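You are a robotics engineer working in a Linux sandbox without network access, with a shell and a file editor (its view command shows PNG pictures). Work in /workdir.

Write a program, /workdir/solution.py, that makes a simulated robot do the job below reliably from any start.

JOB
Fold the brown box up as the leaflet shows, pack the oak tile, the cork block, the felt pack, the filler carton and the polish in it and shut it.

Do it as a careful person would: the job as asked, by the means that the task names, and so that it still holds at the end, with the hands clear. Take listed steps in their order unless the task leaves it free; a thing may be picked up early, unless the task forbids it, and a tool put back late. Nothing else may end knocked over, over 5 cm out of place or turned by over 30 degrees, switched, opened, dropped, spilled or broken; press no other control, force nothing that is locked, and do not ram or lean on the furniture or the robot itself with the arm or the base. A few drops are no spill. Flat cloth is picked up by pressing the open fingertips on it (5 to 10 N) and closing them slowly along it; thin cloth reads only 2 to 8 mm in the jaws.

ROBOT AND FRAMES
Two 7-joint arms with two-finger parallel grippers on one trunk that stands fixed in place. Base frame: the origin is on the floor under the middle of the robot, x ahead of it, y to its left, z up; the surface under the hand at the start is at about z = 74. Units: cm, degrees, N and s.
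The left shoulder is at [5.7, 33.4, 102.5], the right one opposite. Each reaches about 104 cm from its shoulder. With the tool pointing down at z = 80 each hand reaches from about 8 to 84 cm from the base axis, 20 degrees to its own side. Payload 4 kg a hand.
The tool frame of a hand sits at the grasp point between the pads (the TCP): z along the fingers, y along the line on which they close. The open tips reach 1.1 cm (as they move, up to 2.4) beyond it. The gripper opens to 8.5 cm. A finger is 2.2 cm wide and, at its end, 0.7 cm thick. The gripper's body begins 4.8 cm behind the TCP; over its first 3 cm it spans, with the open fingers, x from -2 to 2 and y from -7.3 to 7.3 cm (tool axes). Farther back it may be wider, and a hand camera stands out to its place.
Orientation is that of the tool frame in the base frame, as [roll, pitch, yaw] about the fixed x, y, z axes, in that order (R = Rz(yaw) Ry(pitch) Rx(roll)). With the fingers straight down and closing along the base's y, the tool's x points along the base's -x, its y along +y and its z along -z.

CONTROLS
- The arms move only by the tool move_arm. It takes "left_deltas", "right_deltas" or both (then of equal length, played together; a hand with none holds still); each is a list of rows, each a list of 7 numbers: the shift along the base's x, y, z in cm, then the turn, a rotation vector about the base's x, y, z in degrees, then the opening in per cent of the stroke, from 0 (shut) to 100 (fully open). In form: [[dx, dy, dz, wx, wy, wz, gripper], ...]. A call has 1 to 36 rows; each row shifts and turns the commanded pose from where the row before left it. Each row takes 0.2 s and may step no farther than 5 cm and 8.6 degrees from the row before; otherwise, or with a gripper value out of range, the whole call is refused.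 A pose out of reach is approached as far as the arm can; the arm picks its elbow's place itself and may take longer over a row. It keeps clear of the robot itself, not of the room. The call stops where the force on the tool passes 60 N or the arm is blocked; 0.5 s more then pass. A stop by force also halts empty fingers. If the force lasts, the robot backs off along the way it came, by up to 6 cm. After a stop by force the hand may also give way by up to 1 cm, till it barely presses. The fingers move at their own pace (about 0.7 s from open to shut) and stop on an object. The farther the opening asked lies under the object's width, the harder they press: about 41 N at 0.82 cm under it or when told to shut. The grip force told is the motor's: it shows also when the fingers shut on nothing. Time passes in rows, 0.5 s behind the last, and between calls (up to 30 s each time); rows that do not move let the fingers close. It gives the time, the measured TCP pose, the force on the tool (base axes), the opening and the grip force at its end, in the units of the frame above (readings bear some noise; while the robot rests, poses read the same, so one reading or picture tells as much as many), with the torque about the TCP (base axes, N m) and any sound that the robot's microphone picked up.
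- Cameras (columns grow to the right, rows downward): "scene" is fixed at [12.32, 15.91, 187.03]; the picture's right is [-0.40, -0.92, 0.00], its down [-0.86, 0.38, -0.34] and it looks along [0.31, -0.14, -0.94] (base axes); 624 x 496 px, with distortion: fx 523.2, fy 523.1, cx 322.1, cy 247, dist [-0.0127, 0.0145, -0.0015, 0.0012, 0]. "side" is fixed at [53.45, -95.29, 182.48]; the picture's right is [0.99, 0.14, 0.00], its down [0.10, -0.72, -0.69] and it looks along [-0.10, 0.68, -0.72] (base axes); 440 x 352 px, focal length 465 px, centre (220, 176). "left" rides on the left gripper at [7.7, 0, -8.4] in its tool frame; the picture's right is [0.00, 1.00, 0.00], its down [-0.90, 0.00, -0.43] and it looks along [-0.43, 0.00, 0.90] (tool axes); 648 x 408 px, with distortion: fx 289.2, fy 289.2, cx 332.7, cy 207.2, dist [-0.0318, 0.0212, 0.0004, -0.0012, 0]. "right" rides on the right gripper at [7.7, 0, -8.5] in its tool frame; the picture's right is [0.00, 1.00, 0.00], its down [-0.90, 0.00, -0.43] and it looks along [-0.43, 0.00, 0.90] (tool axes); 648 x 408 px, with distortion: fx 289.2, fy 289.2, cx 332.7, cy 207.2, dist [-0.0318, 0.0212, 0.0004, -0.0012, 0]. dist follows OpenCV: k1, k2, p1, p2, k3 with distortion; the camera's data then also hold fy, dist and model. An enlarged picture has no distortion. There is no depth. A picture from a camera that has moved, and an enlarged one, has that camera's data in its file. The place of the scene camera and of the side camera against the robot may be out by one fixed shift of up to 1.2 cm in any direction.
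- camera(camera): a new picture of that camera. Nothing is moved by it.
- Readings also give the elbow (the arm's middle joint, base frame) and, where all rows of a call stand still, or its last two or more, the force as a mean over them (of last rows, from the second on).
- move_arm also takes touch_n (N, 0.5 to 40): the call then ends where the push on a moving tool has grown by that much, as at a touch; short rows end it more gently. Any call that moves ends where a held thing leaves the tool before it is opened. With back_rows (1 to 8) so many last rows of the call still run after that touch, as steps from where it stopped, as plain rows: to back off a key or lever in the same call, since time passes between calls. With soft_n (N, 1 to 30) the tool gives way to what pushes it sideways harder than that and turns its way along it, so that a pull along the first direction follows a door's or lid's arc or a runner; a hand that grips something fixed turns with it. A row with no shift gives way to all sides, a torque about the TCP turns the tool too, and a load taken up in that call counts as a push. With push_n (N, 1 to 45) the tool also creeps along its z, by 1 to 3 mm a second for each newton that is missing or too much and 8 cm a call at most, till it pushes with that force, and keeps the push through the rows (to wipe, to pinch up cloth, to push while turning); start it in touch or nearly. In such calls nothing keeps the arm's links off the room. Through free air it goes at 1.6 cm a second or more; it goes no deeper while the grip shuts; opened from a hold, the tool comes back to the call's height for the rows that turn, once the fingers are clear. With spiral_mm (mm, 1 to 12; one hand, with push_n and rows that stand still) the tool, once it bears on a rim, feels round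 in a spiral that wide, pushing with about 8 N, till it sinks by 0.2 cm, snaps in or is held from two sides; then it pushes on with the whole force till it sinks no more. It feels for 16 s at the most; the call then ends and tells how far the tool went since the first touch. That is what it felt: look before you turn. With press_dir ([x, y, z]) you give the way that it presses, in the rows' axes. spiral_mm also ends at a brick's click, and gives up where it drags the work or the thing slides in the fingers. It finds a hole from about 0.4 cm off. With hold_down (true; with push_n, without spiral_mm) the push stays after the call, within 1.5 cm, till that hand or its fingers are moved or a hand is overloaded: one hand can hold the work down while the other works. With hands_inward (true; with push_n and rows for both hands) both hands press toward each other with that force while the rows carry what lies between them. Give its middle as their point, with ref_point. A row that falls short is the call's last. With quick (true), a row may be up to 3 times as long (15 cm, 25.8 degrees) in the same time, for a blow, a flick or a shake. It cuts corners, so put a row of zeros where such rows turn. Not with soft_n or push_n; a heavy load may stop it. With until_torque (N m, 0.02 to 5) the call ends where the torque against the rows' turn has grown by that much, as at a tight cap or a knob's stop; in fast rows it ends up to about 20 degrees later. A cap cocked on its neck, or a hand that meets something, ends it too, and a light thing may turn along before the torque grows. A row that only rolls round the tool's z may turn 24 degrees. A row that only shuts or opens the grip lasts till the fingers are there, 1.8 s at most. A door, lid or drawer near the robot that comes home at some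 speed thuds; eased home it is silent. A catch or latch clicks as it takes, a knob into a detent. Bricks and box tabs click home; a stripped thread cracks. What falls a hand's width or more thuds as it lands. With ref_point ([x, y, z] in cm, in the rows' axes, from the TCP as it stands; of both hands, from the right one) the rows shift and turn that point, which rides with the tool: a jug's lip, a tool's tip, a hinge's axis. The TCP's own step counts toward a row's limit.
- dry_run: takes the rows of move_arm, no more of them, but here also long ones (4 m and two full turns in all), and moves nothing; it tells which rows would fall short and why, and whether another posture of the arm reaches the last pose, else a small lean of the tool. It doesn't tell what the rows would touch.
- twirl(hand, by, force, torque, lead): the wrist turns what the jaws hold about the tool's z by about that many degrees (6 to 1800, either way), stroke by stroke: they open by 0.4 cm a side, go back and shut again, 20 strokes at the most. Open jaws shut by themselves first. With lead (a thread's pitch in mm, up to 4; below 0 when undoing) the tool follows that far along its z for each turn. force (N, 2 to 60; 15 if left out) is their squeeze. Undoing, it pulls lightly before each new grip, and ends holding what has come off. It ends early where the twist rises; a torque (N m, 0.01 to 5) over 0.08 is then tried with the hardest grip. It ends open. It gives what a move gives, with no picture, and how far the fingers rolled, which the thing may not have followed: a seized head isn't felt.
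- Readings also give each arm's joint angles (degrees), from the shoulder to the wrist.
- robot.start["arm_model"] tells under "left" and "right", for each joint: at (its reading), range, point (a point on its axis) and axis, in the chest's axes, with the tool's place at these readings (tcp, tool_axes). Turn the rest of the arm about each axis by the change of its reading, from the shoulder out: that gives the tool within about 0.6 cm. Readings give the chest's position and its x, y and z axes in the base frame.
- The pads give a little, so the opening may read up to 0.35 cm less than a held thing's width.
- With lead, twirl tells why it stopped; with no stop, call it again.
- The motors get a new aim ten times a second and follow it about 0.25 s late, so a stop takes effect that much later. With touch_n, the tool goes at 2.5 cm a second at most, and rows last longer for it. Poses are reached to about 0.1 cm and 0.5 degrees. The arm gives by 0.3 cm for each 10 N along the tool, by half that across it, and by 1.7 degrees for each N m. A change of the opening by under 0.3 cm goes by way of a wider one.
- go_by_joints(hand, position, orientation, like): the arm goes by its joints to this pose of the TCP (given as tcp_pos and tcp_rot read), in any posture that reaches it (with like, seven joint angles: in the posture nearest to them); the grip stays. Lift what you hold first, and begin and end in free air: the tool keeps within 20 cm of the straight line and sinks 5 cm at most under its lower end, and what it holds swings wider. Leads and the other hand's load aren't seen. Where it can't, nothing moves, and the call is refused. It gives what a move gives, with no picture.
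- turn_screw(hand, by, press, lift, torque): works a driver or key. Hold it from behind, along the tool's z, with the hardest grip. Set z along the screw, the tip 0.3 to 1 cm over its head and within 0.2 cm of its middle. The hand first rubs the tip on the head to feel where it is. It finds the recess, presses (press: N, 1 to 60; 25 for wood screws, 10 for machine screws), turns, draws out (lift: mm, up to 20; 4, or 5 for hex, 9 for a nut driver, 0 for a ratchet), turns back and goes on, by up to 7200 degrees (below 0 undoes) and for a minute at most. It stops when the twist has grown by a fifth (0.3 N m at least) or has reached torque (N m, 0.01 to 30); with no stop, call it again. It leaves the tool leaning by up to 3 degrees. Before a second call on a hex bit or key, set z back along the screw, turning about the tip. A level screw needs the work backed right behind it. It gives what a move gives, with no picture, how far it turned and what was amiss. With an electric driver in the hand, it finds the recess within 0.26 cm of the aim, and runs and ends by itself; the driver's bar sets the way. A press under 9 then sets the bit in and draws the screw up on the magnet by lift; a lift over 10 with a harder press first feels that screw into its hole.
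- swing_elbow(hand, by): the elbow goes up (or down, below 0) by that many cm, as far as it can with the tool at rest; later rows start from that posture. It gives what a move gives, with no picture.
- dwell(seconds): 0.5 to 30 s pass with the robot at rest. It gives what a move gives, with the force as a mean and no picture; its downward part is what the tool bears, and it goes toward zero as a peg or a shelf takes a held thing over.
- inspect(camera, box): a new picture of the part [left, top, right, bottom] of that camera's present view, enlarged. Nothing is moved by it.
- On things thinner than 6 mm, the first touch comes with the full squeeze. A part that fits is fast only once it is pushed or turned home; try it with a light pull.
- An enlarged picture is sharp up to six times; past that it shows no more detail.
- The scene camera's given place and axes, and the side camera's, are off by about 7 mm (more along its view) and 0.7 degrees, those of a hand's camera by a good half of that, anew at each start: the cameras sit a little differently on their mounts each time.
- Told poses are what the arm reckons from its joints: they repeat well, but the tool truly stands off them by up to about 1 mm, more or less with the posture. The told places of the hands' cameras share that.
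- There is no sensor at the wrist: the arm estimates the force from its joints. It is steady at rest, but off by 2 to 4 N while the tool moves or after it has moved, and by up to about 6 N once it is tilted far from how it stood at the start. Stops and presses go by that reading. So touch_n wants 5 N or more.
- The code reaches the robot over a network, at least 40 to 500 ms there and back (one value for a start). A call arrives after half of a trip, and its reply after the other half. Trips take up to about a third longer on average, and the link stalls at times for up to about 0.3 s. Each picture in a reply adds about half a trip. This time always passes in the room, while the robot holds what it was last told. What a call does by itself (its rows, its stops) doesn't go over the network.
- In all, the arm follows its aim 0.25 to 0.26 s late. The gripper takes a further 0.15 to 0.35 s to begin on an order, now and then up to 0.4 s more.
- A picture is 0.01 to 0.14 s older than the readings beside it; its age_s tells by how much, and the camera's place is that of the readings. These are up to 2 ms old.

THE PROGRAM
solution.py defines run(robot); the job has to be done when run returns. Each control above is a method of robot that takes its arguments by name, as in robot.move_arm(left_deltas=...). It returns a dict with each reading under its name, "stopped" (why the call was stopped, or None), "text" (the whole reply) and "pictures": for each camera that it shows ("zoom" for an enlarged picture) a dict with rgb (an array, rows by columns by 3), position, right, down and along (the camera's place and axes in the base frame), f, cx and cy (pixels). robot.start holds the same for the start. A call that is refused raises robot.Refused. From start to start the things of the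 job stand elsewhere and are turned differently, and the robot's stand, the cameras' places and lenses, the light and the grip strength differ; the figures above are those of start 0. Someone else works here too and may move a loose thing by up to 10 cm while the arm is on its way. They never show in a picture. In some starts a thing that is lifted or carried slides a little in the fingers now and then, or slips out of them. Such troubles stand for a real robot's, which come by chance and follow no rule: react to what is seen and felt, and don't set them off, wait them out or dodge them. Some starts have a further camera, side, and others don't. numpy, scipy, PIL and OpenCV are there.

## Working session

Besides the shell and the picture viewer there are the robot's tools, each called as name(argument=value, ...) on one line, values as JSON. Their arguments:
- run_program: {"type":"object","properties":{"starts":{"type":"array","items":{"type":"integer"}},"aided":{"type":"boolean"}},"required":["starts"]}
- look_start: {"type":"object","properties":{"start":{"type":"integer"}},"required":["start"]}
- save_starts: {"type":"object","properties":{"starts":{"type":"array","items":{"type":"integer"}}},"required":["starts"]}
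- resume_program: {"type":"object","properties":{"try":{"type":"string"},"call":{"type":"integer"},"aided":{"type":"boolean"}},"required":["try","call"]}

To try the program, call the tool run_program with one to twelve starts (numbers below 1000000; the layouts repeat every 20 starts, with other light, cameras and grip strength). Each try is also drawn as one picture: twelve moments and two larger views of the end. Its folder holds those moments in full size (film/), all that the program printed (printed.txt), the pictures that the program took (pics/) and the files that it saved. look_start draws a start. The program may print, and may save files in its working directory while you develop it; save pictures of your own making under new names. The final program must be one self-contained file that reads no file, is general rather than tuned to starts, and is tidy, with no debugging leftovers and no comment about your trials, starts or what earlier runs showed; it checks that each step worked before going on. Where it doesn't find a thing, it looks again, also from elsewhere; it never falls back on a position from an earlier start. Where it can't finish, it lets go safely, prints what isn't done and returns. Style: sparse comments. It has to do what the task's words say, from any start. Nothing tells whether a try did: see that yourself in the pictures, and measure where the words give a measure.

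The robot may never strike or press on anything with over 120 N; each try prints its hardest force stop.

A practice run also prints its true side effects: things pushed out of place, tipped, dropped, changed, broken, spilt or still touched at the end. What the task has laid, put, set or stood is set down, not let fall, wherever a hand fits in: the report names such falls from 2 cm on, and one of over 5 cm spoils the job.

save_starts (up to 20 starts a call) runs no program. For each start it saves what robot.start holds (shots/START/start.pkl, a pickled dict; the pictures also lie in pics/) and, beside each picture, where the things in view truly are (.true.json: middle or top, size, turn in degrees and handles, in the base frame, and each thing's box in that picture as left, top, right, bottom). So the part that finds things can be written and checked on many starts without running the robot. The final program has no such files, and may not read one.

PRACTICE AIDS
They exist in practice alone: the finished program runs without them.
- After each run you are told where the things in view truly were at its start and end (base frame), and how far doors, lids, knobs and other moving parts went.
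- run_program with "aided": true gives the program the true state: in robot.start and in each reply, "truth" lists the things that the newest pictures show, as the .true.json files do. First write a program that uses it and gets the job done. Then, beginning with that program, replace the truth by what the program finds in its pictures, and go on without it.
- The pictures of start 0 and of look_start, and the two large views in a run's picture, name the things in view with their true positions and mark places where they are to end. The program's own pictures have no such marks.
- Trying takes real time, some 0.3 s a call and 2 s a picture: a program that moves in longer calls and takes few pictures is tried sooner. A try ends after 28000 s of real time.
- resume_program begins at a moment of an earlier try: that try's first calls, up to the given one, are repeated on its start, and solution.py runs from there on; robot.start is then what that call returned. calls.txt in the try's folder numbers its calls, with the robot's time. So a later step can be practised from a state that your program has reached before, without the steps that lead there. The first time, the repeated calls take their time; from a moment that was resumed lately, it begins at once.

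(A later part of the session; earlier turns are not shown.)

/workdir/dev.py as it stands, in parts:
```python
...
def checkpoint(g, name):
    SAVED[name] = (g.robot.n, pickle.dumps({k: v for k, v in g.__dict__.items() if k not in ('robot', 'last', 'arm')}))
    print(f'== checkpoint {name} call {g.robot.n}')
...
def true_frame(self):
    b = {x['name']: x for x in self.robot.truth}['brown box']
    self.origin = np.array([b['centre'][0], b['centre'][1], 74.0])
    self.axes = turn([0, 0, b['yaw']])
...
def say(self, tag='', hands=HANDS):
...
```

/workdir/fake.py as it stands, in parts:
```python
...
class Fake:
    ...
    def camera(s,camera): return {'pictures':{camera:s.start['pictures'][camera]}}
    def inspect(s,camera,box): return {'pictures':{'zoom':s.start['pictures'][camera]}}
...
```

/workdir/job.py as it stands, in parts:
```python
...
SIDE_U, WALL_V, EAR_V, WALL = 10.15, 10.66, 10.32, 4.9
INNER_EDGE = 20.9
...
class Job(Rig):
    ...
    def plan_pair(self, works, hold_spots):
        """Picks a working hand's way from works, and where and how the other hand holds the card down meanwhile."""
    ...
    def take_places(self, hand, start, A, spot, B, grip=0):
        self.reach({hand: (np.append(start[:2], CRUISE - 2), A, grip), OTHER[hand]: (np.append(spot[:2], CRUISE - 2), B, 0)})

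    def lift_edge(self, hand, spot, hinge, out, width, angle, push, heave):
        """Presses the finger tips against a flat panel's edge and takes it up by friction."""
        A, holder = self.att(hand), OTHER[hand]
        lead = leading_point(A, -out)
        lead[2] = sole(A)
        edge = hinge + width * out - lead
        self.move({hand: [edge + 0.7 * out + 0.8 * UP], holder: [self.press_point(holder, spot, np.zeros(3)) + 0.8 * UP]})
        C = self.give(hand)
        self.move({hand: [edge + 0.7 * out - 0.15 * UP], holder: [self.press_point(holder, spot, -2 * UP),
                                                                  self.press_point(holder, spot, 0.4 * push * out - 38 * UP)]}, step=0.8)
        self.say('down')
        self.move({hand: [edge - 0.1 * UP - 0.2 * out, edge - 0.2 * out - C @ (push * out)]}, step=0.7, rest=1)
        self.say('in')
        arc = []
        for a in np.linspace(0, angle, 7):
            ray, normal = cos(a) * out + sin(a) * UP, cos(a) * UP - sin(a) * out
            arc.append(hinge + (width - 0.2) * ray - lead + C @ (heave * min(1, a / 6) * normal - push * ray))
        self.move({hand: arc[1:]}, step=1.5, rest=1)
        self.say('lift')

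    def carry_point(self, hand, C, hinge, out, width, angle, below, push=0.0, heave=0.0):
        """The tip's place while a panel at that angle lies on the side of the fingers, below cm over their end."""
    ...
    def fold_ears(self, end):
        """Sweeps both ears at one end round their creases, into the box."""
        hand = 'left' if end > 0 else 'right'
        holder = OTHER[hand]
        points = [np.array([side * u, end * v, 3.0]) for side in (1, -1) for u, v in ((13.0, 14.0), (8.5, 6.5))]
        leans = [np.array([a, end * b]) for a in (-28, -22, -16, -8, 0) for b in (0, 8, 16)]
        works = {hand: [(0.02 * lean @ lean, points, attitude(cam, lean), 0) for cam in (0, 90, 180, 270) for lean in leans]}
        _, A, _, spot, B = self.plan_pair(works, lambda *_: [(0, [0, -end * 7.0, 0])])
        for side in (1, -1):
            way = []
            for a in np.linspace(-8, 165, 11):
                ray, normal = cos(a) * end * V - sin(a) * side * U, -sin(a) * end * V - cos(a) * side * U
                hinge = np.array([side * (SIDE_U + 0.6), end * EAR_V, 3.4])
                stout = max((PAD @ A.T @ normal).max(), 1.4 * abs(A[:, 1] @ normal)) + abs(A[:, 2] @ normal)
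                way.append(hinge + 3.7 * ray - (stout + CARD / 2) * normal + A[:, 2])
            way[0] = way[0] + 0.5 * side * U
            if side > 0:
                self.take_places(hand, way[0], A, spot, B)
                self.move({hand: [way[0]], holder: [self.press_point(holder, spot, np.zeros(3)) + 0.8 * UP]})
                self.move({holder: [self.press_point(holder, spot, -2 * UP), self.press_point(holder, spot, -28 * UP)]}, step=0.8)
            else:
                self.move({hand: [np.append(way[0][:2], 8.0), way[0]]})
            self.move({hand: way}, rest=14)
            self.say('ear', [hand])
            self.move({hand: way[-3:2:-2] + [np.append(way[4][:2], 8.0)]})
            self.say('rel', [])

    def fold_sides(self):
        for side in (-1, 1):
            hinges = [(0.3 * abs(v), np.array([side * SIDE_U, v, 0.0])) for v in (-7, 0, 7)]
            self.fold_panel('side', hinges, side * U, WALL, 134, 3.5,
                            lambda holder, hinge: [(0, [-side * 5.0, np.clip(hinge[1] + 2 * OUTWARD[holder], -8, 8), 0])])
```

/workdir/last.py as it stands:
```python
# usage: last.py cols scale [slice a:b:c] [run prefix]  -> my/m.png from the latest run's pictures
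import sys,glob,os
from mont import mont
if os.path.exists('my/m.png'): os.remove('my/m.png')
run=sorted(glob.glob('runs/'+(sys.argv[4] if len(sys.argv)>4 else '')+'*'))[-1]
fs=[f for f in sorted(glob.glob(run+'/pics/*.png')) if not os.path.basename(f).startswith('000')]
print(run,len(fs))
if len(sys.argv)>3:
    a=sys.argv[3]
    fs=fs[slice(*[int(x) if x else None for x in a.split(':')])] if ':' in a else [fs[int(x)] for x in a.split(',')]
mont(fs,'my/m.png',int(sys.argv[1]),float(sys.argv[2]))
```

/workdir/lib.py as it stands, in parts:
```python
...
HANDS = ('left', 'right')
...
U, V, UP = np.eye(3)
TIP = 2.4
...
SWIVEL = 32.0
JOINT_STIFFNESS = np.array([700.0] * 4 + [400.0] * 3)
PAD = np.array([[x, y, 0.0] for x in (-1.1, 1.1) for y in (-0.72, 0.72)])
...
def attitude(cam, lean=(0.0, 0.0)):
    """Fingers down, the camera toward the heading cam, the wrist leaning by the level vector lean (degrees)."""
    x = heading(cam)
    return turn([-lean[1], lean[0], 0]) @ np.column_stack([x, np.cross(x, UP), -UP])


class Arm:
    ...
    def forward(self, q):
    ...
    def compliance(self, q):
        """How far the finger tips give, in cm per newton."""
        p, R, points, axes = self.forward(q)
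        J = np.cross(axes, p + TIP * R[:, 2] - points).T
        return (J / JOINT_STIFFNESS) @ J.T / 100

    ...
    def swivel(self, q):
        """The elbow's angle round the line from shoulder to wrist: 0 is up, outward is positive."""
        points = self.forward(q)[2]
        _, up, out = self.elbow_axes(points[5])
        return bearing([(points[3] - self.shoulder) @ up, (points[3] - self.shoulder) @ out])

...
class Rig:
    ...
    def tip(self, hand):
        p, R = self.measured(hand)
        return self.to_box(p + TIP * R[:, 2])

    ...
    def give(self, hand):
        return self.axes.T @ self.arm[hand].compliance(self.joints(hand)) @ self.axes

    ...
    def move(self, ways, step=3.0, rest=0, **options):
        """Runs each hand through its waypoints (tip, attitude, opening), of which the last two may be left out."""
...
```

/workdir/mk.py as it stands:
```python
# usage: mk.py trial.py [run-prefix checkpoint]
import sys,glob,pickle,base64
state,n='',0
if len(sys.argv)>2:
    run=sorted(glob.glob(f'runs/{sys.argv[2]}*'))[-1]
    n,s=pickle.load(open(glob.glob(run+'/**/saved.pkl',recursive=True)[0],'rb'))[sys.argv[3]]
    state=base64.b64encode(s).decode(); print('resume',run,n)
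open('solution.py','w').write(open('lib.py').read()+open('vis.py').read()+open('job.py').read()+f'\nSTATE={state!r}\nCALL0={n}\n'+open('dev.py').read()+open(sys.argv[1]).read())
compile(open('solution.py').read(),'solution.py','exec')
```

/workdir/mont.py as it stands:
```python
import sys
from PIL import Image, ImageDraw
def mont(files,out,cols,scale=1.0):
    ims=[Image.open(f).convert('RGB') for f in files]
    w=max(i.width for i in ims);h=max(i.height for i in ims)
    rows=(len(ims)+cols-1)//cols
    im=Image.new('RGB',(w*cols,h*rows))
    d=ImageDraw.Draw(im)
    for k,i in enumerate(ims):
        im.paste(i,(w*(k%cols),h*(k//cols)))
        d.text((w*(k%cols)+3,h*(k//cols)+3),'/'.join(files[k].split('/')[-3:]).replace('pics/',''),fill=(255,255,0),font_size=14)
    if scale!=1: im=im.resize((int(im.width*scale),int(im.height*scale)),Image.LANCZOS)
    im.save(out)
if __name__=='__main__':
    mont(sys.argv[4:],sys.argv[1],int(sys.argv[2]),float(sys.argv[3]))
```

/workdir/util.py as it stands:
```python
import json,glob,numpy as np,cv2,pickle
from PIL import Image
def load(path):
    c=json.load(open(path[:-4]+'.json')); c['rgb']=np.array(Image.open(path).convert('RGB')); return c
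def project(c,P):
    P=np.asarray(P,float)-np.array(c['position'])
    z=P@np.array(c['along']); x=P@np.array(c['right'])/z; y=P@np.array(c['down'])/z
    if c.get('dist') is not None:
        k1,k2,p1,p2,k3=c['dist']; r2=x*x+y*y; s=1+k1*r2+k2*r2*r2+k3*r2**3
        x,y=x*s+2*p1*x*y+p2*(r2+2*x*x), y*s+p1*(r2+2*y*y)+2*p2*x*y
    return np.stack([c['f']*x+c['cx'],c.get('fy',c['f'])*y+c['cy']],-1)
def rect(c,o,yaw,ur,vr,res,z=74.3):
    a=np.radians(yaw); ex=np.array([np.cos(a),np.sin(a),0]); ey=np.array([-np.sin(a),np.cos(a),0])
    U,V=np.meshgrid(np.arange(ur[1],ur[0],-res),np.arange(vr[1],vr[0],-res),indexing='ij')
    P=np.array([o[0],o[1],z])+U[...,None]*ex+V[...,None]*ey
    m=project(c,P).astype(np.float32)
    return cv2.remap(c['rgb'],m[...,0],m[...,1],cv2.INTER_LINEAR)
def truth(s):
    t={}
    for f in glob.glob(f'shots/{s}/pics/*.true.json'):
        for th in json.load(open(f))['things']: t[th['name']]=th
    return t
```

View /workdir/my/m.png

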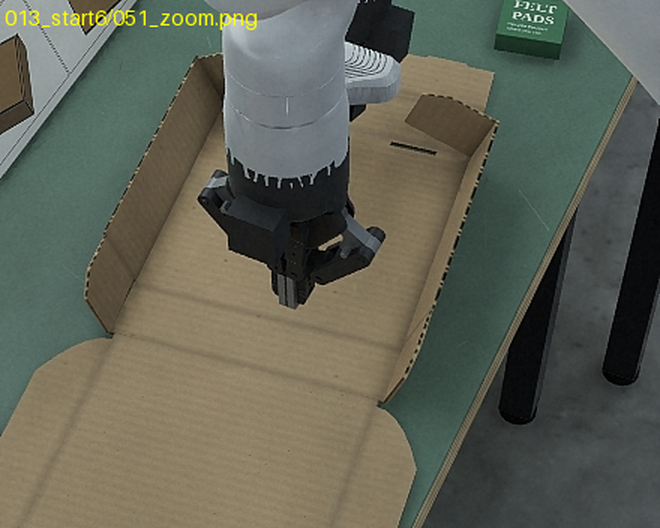

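```bash
cd /workdir
cat > fitk.py <<'EOF'
from lib import *
import pickle,glob,re
from scipy.optimize import nnls
A=[];b=[];rows=[]
for f in sorted(glob.glob('runs/*/log.pkl')):
    st=pickle.load(open('shots/%d/start.pkl'%(int(re.search(r'start(\d+)',f).group(1))%20),'rb'))
    kin={h:Arm(st['arm_model'][h],np.array(st['chest position']),st['chest axes']) for h in HANDS}
    for r in pickle.load(open(f,'rb')):
        for h in HANDS:
            F=np.array(r[h+'_wrist_force'])
            R=Rot.from_euler('xyz',r[h+'_tcp_rot'],degrees=True).as_matrix()
            e=np.array(r[h+'_tcp_pos'])+2.4*R[:,2]-r['aim'][h][0]-2.4*r['aim'][h][1][:,2]
            if np.linalg.norm(F)<10 or np.linalg.norm(e)<0.1 or r['tag'] not in('down','lift','in','90','170'): continue
            q=np.array(r[h+'_joint angles'])
            t,T,pts,ax=kin[h].forward(q)
            J=np.cross(ax,t+2.4*T[:,2]-pts).T/100
            tau=J.T@F; Ft=F@R
            A.append(np.c_[100*J*tau,R[:,:2]@Ft[:2],R[:,2]*Ft[2]]); b.append(e); rows.append((f[5:8],h[0],r['tag'],F,e.round(2),round(kin[h].swivel(q))))
A=np.vstack(A);b=np.concatenate(b)
for name,M in (('7',np.eye(9)[:,:7]),('9',np.eye(9)),('2+2',np.c_[[1]*4+[0]*5,[0]*4+[1]*3+[0,0],np.eye(9)[:,7:]]),('2',np.c_[[1]*4+[0]*5,[0]*4+[1]*3+[0,0]])):
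    c=nnls(A@M,b)[0]; print(name,np.round(1/(c+1e-9)),np.std(A@M@c-b))
    if name=='7': res=(A@M@c-b).reshape(-1,3)
for r,x in list(zip(rows,res))[-14:]: print(*r,x.round(2))
EOF
python3 fitk.py
```

```text
7 [2.599e+03 5.290e+02 7.870e+02 1.000e+09 1.150e+02 2.790e+02 0.000e+00] 0.1625361743832131
9 [1.019e+03 7.660e+02 9.060e+02 2.857e+03 1.000e+09 8.491e+03 1.000e+09
 2.300e+01 4.200e+01] 0.0963254548749235
2+2 [1.046e+03 1.000e+09 3.000e+01 3.000e+01] 0.10583090756399618
2 [ 699. 1015.] 0.30396064805268125
009 r 90 [ 3.8 -1.2 29.6] [1.15 0.11 2.57] 0 [-0.01  0.29 -0.04]
010 r 90 [ 4.1 -2.3 30.5] [1.15 0.11 2.59] 0 [ 0.07  0.18 -0.01]
011 l 170 [-16.7   8.3  26.4] [-0.52  0.07  1.13] 35 [-0.17 -0.12 -0.36]
011 r 170 [ 5. -1. 29.] [1.12 0.12 2.56] 0 [ 0.08  0.26 -0.04]
013 r down [13.1  3.3 29. ] [1.64 0.61 2.74] 29 [ 0.03  0.12 -0.1 ]
013 l in [-19.4   1.4   3.4] [-1.43  0.08 -0.26] 32 [ 0.11 -0.32  0.07]
013 r in [13.2  3.3 29.4] [1.63 0.61 2.74] 29 [ 0.06  0.12 -0.07]
013 l lift [-14.5   4.4   7.4] [-0.98  0.09  0.01] 33 [ 0.05 -0.11  0.  ]
013 r lift [13.4  1.2 29.4] [1.8  0.44 2.75] 29 [-0.03  0.09 -0.12]
013 l down [ 1.8 -6.4 26.1] [ 0.36 -0.91  1.68] 36 [ 0.18 -0.11 -0.08]
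013 l in [ 1.3 -6.  26.5] [ 0.35 -0.9   1.68] 36 [ 0.17 -0.1  -0.08]
013 r in [10.8 -4.1  5.4] [ 0.9  -0.58  0.55] 28 [ 0.18 -0.08  0.22]
013 l lift [-5.2 -0.4 29. ] [-0.01 -0.67  1.69] 36 [ 0.13 -0.04 -0.22]
013 r lift [15.  -1.4  4. ] [ 1.18 -0.33  0.78] 27 [ 0.02 -0.21 -0.02]
```

```bash
cd /workdir; cat > rep.py <<'EOF'
def rep(path,*pairs):
    s=open(path).read()
    for a,b in zip(pairs[::2],pairs[1::2]):
        assert s.count(a)==1,(s.count(a),a)
        s=s.replace(a,b)
    open(path,'w').write(s)
EOF
python3 - <<'EOF'
from rep import rep
rep('lib.py','JOINT_STIFFNESS = np.array([700.0] * 4 + [400.0] * 3)','JOINT_STIFFNESS, TOOL_STIFFNESS = 1000.0, 30.0',
'''np.cross(axes, p + TIP * R[:, 2] - points).T
        return (J / JOINT_STIFFNESS) @ J.T / 100''','''np.cross(axes, p + TIP * R[:, 2] - points)[:4]
        return J.T @ J / (100 * JOINT_STIFFNESS) + np.eye(3) / TOOL_STIFFNESS''')
rep('job.py','(width - 0.2) * ray','(width - 0.1) * ray','edge - 0.2 * out - C','edge - 0.1 * out - C',
'np.array([side * (SIDE_U + 0.6), end * EAR_V, 3.4])','np.array([side * (SIDE_U + 0.3), end * EAR_V, 2.0])',
'hinge + 3.7 * ray','hinge + 4.3 * ray','np.linspace(-8, 165, 11)','np.linspace(-8, 162, 11)',
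'way[0] = way[0] + 0.5 * side * U','way[0] = np.array([side * 15.5, end * 13.8, way[0][2]])',
'WALL, 134, 3.5,','WALL, 139, 7,','0.4 * push * out - 38 * UP','0.45 * push * out - 40 * UP','-28 * UP','-32 * UP')
EOF
cat >> job.py <<'EOF'

    def raise_front(self):
        hinge = np.array([0, -WALL_V, 0.0])
        width = INNER_EDGE - WALL_V
        points = [np.array([0, v, z]) for v, z in ((-23, 0), (-12, 9), (-8, 5))]
        works = {'right': [(0.02 * side ** 2, points, attitude(cam, [side, 0]), 0) for cam in (90, 270) for side in (-15, -8, 0)]}
        hand, A, _, spot, B = self.plan_pair(works, lambda *_: [(0, [0, 7.0, 0])])
        self.take_places(hand, points[0], A, spot, B)
        self.lift_edge(hand, spot, hinge, -V, width, 35, 8, 2.5)
        C = self.give(hand)

        def at(a, *forces):
            return self.carry_point(hand, C, hinge, -V, width, a, 1.1, *forces)
        self.move({hand: [self.tip(hand), at(33) - V + UP, at(12) - V]})
        self.say('rel')
        self.checkpoint('lifted')
        for a0, a in ((12, 50), (50, 70), (70, 88)):
            self.move({hand: [at(b, np.interp(b, [45, 90], [3, 0]), 2.5) for b in np.linspace(a0, a, 4)]}, step=1.8)
            self.say('up', [hand])
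            self.robot.camera(camera='right')
        self.move({hand: [at(70), at(50), at(35)]})
        self.say('rel')
EOF
cat > e1.py <<'EOF'
def trial(g,robot):
    g.true_frame()
    g.fold_sides(); checkpoint(g,'sides'); g.true_frame()
    g.fold_ears(-1); checkpoint(g,'fe'); g.true_frame()
    g.fold_ears(1); checkpoint(g,'be'); g.true_frame()
    g.raise_front(); checkpoint(g,'front')
    robot.inspect(camera='side',box=[170,100,330,230])
EOF
python3 mk.py e1.py; python3 fake.py 6 15 | tail -3
```

```text
== checkpoint lifted call 44
== checkpoint front call 51
cpu 1.3 sim 121
```

run_program(starts=[6], aided=true)

```text
start 6: the program ran to its end; ended at 129 s after 52 calls; force stops 1, the hardest at 60 N; side effects: kit box is still touched; picture: runs/014_start6/film.png
truly, at the start (base frame, cm): brown box middle [56.0, 3.6, 74.1], turned -7.0 degrees; oak tile middle [70.5, 50.8, 74.9], turned 162.0 degrees; brown box inside top [56.0, 3.8, 74.3], turned -7.0 degrees; cork block middle [50.4, 53.1, 74.9], turned 1.0 degrees; felt pack middle [41.2, -23.9, 74.9], turned -175.0 degrees; filler carton middle [61.7, -33.3, 74.8], turned -79.0 degrees; polish middle [43.1, -35.5, 74.9], turned -130.0 degrees; brown box left lid wing middle [47.8, 31.0, 74.1], turned to 0.0 degrees (shut 90.0, open 0.0); brown box lid middle [59.3, 29.2, 74.1], turned to 0.0 degrees (shut 90.0, open 0.0); brown box left back ear middle [45.2, 18.2, 74.1], turned to 0.0 degrees (shut 90.0, open 0.0); brown box left front ear middle [41.8, -7.9, 74.1], turned to -0.0 degrees (shut 90.0, open 0.0); brown box back wall middle [57.7, 16.7, 74.1], turned to -0.0 degrees (shut 90.0, open 0.0); brown box inner wall middle [53.7, -14.9, 74.1], turned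 to 0.0 degrees (shut 90.0, open 0.0); brown box lid flap middle [60.8, 41.2, 74.1], turned to 0.0 degrees (shut 90.0, open 0.0); brown box wall top middle [54.0, -12.1, 74.1], turned to 0.0 degrees (shut 90.0, open 0.0); brown box front wall middle [54.4, -9.4, 74.1], turned to -0.0 degrees (shut 90.0, open 0.0)
truly, at the end (base frame, cm): brown box middle [55.8, 2.7, 74.1], turned -7.0 degrees; oak tile middle [70.5, 50.8, 74.9], turned 162.0 degrees; brown box inside top [55.8, 2.9, 74.3], turned -7.0 degrees; cork block middle [50.4, 53.1, 74.9], turned 1.0 degrees; felt pack middle [41.2, -23.9, 74.9], turned -175.0 degrees; filler carton middle [61.7, -33.3, 74.8], turned -79.0 degrees; polish middle [43.1, -35.5, 74.9], turned -130.0 degrees; brown box back wall middle [57.4, 15.7, 74.1], turned to 0.2 degrees (shut 90.0, open 0.0); brown box inner wall middle [53.4, -15.8, 74.7], turned to -0.4 degrees (shut 90.0, open 0.0); brown box wall top middle [53.7, -13.1, 74.5], turned to -0.7 degrees (shut 90.0, open 0.0); brown box left back ear middle [48.7, 15.1, 77.3], turned to 65.4 degrees (shut 90.0, open 0.0); brown box right back ear middle [65.3, 13.0, 77.0], turned to 65.2 degrees (shut 90.0, open 0.0); brown box front wall middle [54.1, -10.3, 74.3], turned to 3.9 degrees (shut 90.0, open 0.0); brown box left side middle [44.9, 4.1, 76.5], turned to 71.4 degrees (shut 90.0, open 0.0); brown box right front ear middle [62.1, -8.4, 77.1], turned to 92.8 degrees (shut 90.0, open 0.0); brown box right side middle [66.3, 1.3, 76.6], turned to 79.0 degrees (shut 90.0, open 0.0)
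truly, parts that move: brown box left lid wing turns from 90 (shut) to 0 (open) degrees: 0 at the start, 0 to 0.1 on the way, 0.1 at the end; brown box lid turns from 90 (shut) to 0 (open) degrees: 0 at the start, 0 to 0 on the way, 0 at the end; brown box left back ear turns from 90 (shut) to 0 (open) degrees: 0 at the start, -6.5 to 150 on the way, 65.4 at the end; brown box left front ear turns from 90 (shut) to 0 (open) degrees: -0 at the start, -6.5 to 160.8 on the way, 90.4 at the end; brown box back wall turns from 90 (shut) to 0 (open) degrees: -0 at the start, -0 to 0.6 on the way, 0.2 at the end; brown box inner wall turns from 90 (shut) to 0 (open) degrees: 0 at the start, -0.4 to 13.6 on the way, -0.4 at the end; brown box lid flap turns from 90 (shut) to 0 (open) degrees: 0 at the start, 0 to 0 on the way, 0 at the end; brown box wall top turns from 90 (shut) to 0 (open) degrees: 0 at the start, -0.7 to 14.9 on the way, -0.7 at the end
-4.91,0.28] e[0.2,-0.6,2.5] F[-8,4,46] r:[14.52,-6.35,3.68] e[1.3,-0.3,1.1] F[16,0,8] box[0.0,0.0],0.0 ls=81 rs=48
fold #18 t=56 r:[8.55,-6.33,2.88] e[0.4,-0.1,0.5] F[9,0,3] box[0.0,0.0],0.0 ls=81 rfe=-3 rs=136
rel #19 t=58 box[0.0,0.0],0.0 ls=81 rs=80
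== checkpoint sides call 19
plan (0.00 right A(0;-0,-0) 0 [0.0,7.0,0.0] A(180;-0,-0))
ear #24 t=72 r:[7.85,-6.74,0.96] e[0.1,-0.1,-0.0] F[-3,1,1] box[0.0,0.0],0.0 rfe=164 rs=76 ls=81
rel #25 t=74 box[0.0,0.0],0.0 rfe=93 ls=81 rs=74
ear #27 t=83 r:[-7.63,-6.74,0.97] e[0.1,-0.1,-0.0] F[0,0,-1] box[0.0,0.0],0.0 lfe=161 ls=79 rs=74
rel #28 t=85 box[0.0,0.0],0.0 lfe=91 ls=78 rs=74
== checkpoint fe call 28
plan (5.42 left A(180;-8,-0) 0 [0.0,-7.0,0.0] A(0;-0,-8))
STOP 33 stopped in row 11 (right hand): the force on the tool passed its limit at 60 N (the readings are from after th
ear #33 t=95 l:[6.35,10.3,1.27] e[0.0,0.0,0.0] F[1,-1,2] box[-0.6,-0.9],2.0 rbe=108 rfe=93 lfe=90 rs=82 ls=78
rel #34 t=96 box[-0.6,-0.9],2.0 rbe=65 rfe=93 lfe=90 rs=79 ls=78
ear #36 t=105 l:[-7.32,6.96,1.0] e[0.2,0.2,-0.0] F[2,2,2] box[-0.1,-0.9],0.0 lbe=150 rfe=93 lfe=90 ls=76 rs=79
rel #37 t=107 box[-0.1,-0.9],0.0 lbe=65 rfe=93 lfe=90 rs=79 ls=71
== checkpoint be call 37
plan (7.50 right A(90;-0,-0) 0 [0.0,7.0,0.0] A(180;-8,8))
down #41 t=116 l:[0.15,7.23,0.45] e[1.1,0.2,2.6] F[2,5,41] r:[0.02,-22.65,-0.01] e[0.0,0.0,0.1] F[0,1,4] box[0.0,0.0],0.0 lbe=65 rbe=65 ls=71 rs=79 rfe=93
in #42 t=117 l:[0.14,7.23,0.45] e[1.1,0.2,2.6] F[2,5,41] r:[0.06,-22.09,0.0] e[0.1,-0.8,-0.1] F[0,-13,3] box[0.0,0.0],0.0 lbe=65 rbe=65 ls=71 rs=79 rfe=93
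lift #43 t=119 l:[0.14,7.23,0.45] e[1.1,0.2,2.6] F[2,5,41] r:[0.05,-19.94,5.75] e[0.2,-0.5,-0.0] F[1,-8,2] box[0.0,0.0],0.0 iw=14 wt=15 lbe=65 rbe=65 fw=22 ls=71 rs=79 rfe=93
rel #44 t=122 l:[0.13,7.23,0.45] e[1.1,0.2,2.6] F[2,5,41] r:[0.03,-22.73,1.04] e[0.0,0.1,0.0] F[-2,0,1] box[0.0,0.0],0.0 lbe=65 rbe=65 fw=4 ls=71 rs=79 rfe=93
== checkpoint lifted call 44
up #45 t=124 r:[-0.03,-18.09,6.85] e[0.0,0.1,0.0] F[-1,1,0] box[0.0,0.0],0.0 lbe=65 rbe=65 fw=4 rfe=93 lfe=90 ls=71
up #47 t=125 r:[-0.02,-15.08,8.63] e[0.0,0.1,0.0] F[0,-1,-1] box[0.0,0.0],0.0 lbe=65 rbe=65 fw=4 rfe=93 lfe=90 ls=71 rs=79
up #49 t=127 r:[-0.03,-11.94,9.32] e[-0.0,0.1,0.0] F[-1,-1,0] box[0.0,0.0],0.0 lbe=65 rbe=65 fw=4 rfe=93 lfe=90 ls=71 rs=79
rel #51 t=129 l:[0.14,7.22,0.45] e[1.1,0.1,2.6] F[2,6,41] r:[0.04,-20.17,4.84] e[0.0,0.1,0.0] F[-1,-1,1] box[0.0,0.0],0.0 lbe=65 rbe=65 fw=4 ls=71 rfe=93 rs=79 lfe=90
== checkpoint front call 51
```

```bash
cd /workdir; python3 last.py 2 0.8
```

```text
runs/014_start6 4
```

View /workdir/my/m.png

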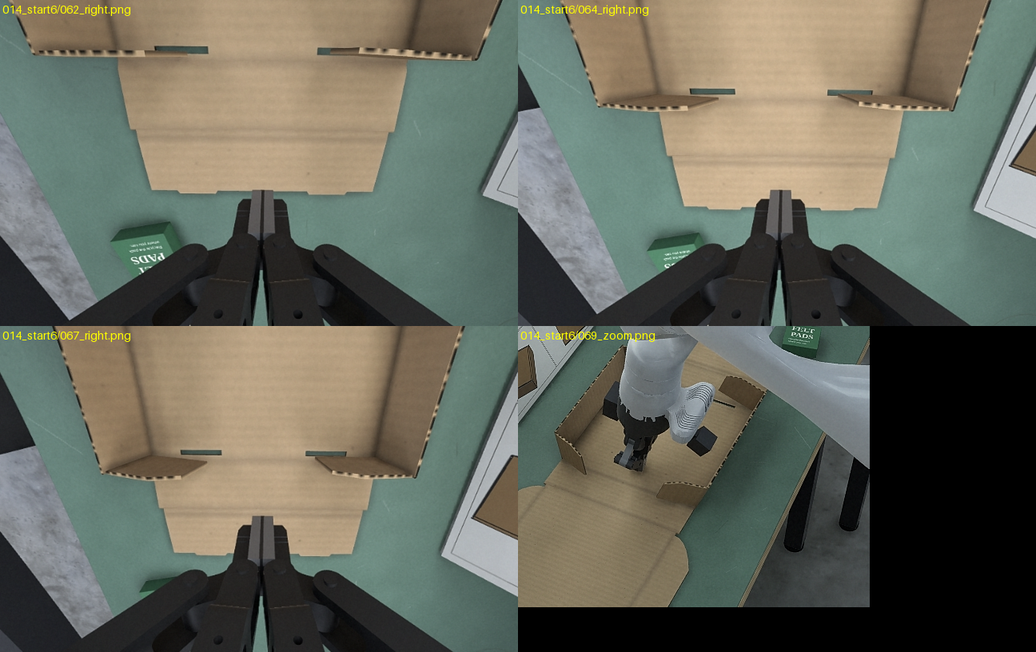

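```bash
cd /workdir && cat lib.py
```

```text
import itertools

import cv2
import numpy as np
from scipy.optimize import least_squares
from scipy.spatial.transform import Rotation as Rot

HANDS = ('left', 'right')
OTHER = {'left': 'right', 'right': 'left'}
OUTWARD = {'left': 1.0, 'right': -1.0}
U, V, UP = np.eye(3)

TIP = 2.4
TIP_TO_WRIST = 33.4
UPPER_ARM, FOREARM = 42.1, 31.4
REACH = 71.0
SWIVEL = 32.0
JOINT_STIFFNESS, TOOL_STIFFNESS = 1000.0, 30.0
PAD = np.array([[x, y, 0.0] for x in (-1.1, 1.1) for y in (-0.72, 0.72)])
# Spheres round the shut hand: place from the finger tips in tool axes, and radius.
HAND_SHAPE = np.array([[0, 0, -1.3, 1.4], [0, 0, -3.5, 1.9], [0, 1.6, -6, 2.2], [0, -1.6, -6, 2.2], [0, 4, -9, 2.5],
                       [0, -4, -9, 2.5], [0, 0, -11, 4], [7.7, 0, -11.5, 2.6], [0, 0, -16, 4.4], [5.5, 2.8, -18.5, 2.8],
                       [5.5, -2.8, -18.5, 2.8], [0, 0, -22, 4.6], [0, 0, -28, 4.8], [0, 0, -33.4, 5.8]])


class Trouble(Exception):
    pass


def turn(vec):
    return Rot.from_rotvec(np.asarray(vec, float), degrees=True).as_matrix()


def rotvec(R):
    return Rot.from_matrix(R).as_rotvec(degrees=True)


def unit(v):
    return np.asarray(v, float) / np.linalg.norm(v)


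def rotvec_between(a, b):
    axis = np.cross(a, b)
    size = np.linalg.norm(axis)
    return axis * np.degrees(np.arctan2(size, a @ b)) / max(size, 1e-12)


def cos(deg):
    return np.cos(np.radians(deg))


def sin(deg):
    return np.sin(np.radians(deg))


def heading(deg):
    return np.array([cos(deg), sin(deg), 0.0])


def bearing(v):
    return np.degrees(np.arctan2(v[1], v[0]))


def attitude(cam, lean=(0.0, 0.0)):
    """Fingers down, the camera toward the heading cam, the wrist leaning by the level vector lean (degrees)."""
    x = heading(cam)
    return turn([-lean[1], lean[0], 0]) @ np.column_stack([x, np.cross(x, UP), -UP])


class Arm:
    def __init__(self, model, chest, axes):
        axes = np.array(axes, float).T
        self.at = np.array(model['at'], float)
        self.lo, self.hi = np.array(model['range'], float).T
        self.point = np.array(model['point']) @ axes.T + chest
        self.axis = np.array([unit(axes @ a) for a in model['axis']])
        self.tcp = axes @ model['tcp'] + chest
        self.tool = Rot.from_matrix(axes @ np.array(model['tool_axes']).T).as_matrix()
        self.shoulder = np.append(self.point[0][:2], self.point[1][2])
        self.side = np.sign(self.shoulder[1])

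    def forward(self, q):
        R, t = np.eye(3), np.zeros(3)
        points, axes = [], []
        for a, c, step in zip(self.axis, self.point, turn(self.axis * (q - self.at)[:, None])):
            points.append(R @ c + t)
            axes.append(R @ a)
            t = t + R @ (c - step @ c)
            R = R @ step
        return R @ self.tcp + t, R @ self.tool, np.array(points), np.array(axes)

    def compliance(self, q):
        """How far the finger tips give, in cm per newton."""
        p, R, points, axes = self.forward(q)
        J = np.cross(axes, p + TIP * R[:, 2] - points)[:4]
        return J.T @ J / (100 * JOINT_STIFFNESS) + np.eye(3) / TOOL_STIFFNESS

    def elbow_axes(self, wrist):
        line = unit(wrist - self.shoulder)
        out = unit([-line[1], line[0], 0])
        return line, np.cross(line, out), self.side * out

    def swivel(self, q):
        """The elbow's angle round the line from shoulder to wrist: 0 is up, outward is positive."""
        points = self.forward(q)[2]
        _, up, out = self.elbow_axes(points[5])
        return bearing([(points[3] - self.shoulder) @ up, (points[3] - self.shoulder) @ out])

    def sketch(self, tip, R, swivel=SWIVEL):
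        """Stretch, wrist bend, wrist roll and enclosing spheres of the arm at a pose."""
        z = R[:, 2]
        wrist = tip - TIP_TO_WRIST * z
        stretch = np.linalg.norm(wrist - self.shoulder)
        line, up, out = self.elbow_axes(wrist)
        along = min((stretch ** 2 + UPPER_ARM ** 2 - FOREARM ** 2) / (2 * stretch), UPPER_ARM)
        elbow = self.shoulder + along * line + np.sqrt(UPPER_ARM ** 2 - along ** 2) * (cos(swivel) * up + sin(swivel) * out)
        fore = unit(wrist - elbow)
        bend = np.degrees(np.arccos(np.clip(fore @ z, -1, 1)))
        roll = -bearing(fore @ R)
        links = [elbow + s * (end - elbow) for end in (wrist, self.shoulder) for s in (0.0, 0.25, 0.5, 0.75)]
        centres = np.vstack([tip + HAND_SHAPE[:, :3] @ R.T, links])
        return stretch, bend, roll, np.column_stack([centres, np.append(HAND_SHAPE[:, 3], [5.8] * len(links))])

    def solve(self, p, R, swivel, q):
        q = np.array(q, float)
        for _ in range(60):
            t, T, points, axes = self.forward(q)
            err = np.append(p - t, 20 * np.radians(rotvec(R @ T.T)))
            now = self.swivel(q)
            if np.linalg.norm(err) < 0.1 and abs(swivel - now) < 2:
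                q = (q + 180) % 360 - 180
                return q if np.all((q > self.lo) & (q < self.hi)) else None
            J = np.vstack([np.cross(axes, t - points).T, 20 * axes.T])
            dq = np.degrees(J.T @ np.linalg.solve(J @ J.T + 0.5 * np.eye(6), err))
            null = np.linalg.svd(J)[2][-1]
            slope = self.swivel(q + null) - now
            dq += null * np.clip((swivel - now) * slope / (slope ** 2 + 0.002), -15, 15)
            q += dq * min(1.0, 35 / np.abs(dq).max())
        return None


def gap(a, b):
    return (np.linalg.norm(a[:, None, :3] - b[None, :, :3], axis=2) - a[:, None, 3] - b[None, :, 3]).min()


class Rig:
    """Both hands, moved by the point of their shut finger tips in the frame of the box."""

    def __init__(self, robot):
        self.robot = robot
        self.last = start = robot.start
        self.arm = {h: Arm(start['arm_model'][h], np.array(start['chest position']), start['chest axes']) for h in HANDS}
        self.aim = {h: self.measured(h) for h in HANDS}
        self.grip = {h: 100.0 for h in HANDS}
        self.origin = np.array([0.0, 0.0, 74.0])
        self.axes = np.eye(3)
        self.heard = ''

    def measured(self, hand):
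        return (np.array(self.last[hand + '_tcp_pos'], float),
                Rot.from_euler('xyz', self.last[hand + '_tcp_rot'], degrees=True).as_matrix())

    def joints(self, hand):
        return np.array(self.last[hand + '_joint angles'], float)

    def to_base(self, p):
        return self.origin + np.asarray(p, float) @ self.axes.T

    def to_box(self, p):
        return (np.asarray(p, float) - self.origin) @ self.axes

    def tip(self, hand):
        p, R = self.measured(hand)
        return self.to_box(p + TIP * R[:, 2])

    def aimed(self, hand):
        p, R = self.aim[hand]
        return self.to_box(p + TIP * R[:, 2])

    def att(self, hand):
        return self.axes.T @ self.aim[hand][1]

    def force(self, hand):
        return np.array(self.last[hand + '_wrist_force'], float) @ self.axes

    def give(self, hand):
        return self.axes.T @ self.arm[hand].compliance(self.joints(hand)) @ self.axes

    def sketch(self, hand, tip, A):
        return self.arm[hand].sketch(self.to_base(tip), self.axes @ A)

    def move(self, ways, step=3.0, rest=0, **options):
        """Runs each hand through its waypoints (tip, attitude, opening), of which the last two may be left out."""
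        rows = {h: [] for h in ways}
        now = {h: self.aim[h] + (self.grip[h],) for h in ways}
        for i in range(max(map(len, ways.values())) + rest):
            legs, n = {}, 1
            for h, way in ways.items():
                point = way[min(i, len(way) - 1)]
                tip, A, grip = ((point if isinstance(point, tuple) else (point,)) + (None, None))[:3]
                p0, R0, grip0 = now[h]
                R = R0 if A is None else self.axes @ A
                now[h] = (self.to_base(tip) - TIP * R[:, 2], R, grip0 if grip is None else float(grip))
                shift, spin = now[h][0] - p0, rotvec(R @ R0.T)
                rolls = np.linalg.norm(shift) + np.linalg.norm(np.cross(spin, R[:, 2])) < 1e-6
                n = max(n, int(np.ceil(max(np.linalg.norm(shift) / step, np.linalg.norm(spin) / (23.0 if rolls else 8.0)))))
                legs[h] = np.append(shift, spin)
            for h in ways:
                rows[h] += [(legs[h] / n).round(6).tolist() + [now[h][2]]] * n
        for k in range(0, len(rows[next(iter(ways))]), 36):
            part = {h: rows[h][k:k + 36] for h in ways}
            self.last = self.robot.move_arm(**{h + '_deltas': part[h] for h in ways}, **options)
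            self.grip.update({h: part[h][-1][6] for h in ways})
            if self.last['stopped'] or any('out of reach' in key for key in self.last):
                self.aim.update({h: self.measured(h) for h in ways})
                return False
        self.aim.update({h: now[h][:2] for h in ways})
        return True

    def set_elbow(self, hand, swivel=SWIVEL):
        p, R = self.aim[hand]
        like = self.arm[hand].solve(p, R, swivel, self.joints(hand))
        if like is not None:
            angles = Rot.from_matrix(R).as_euler('xyz', degrees=True)
            try:
                self.last = self.robot.go_by_joints(hand=hand, position=p.tolist(), orientation=angles.tolist(), like=like.tolist())
            except self.robot.Refused:
                pass
```

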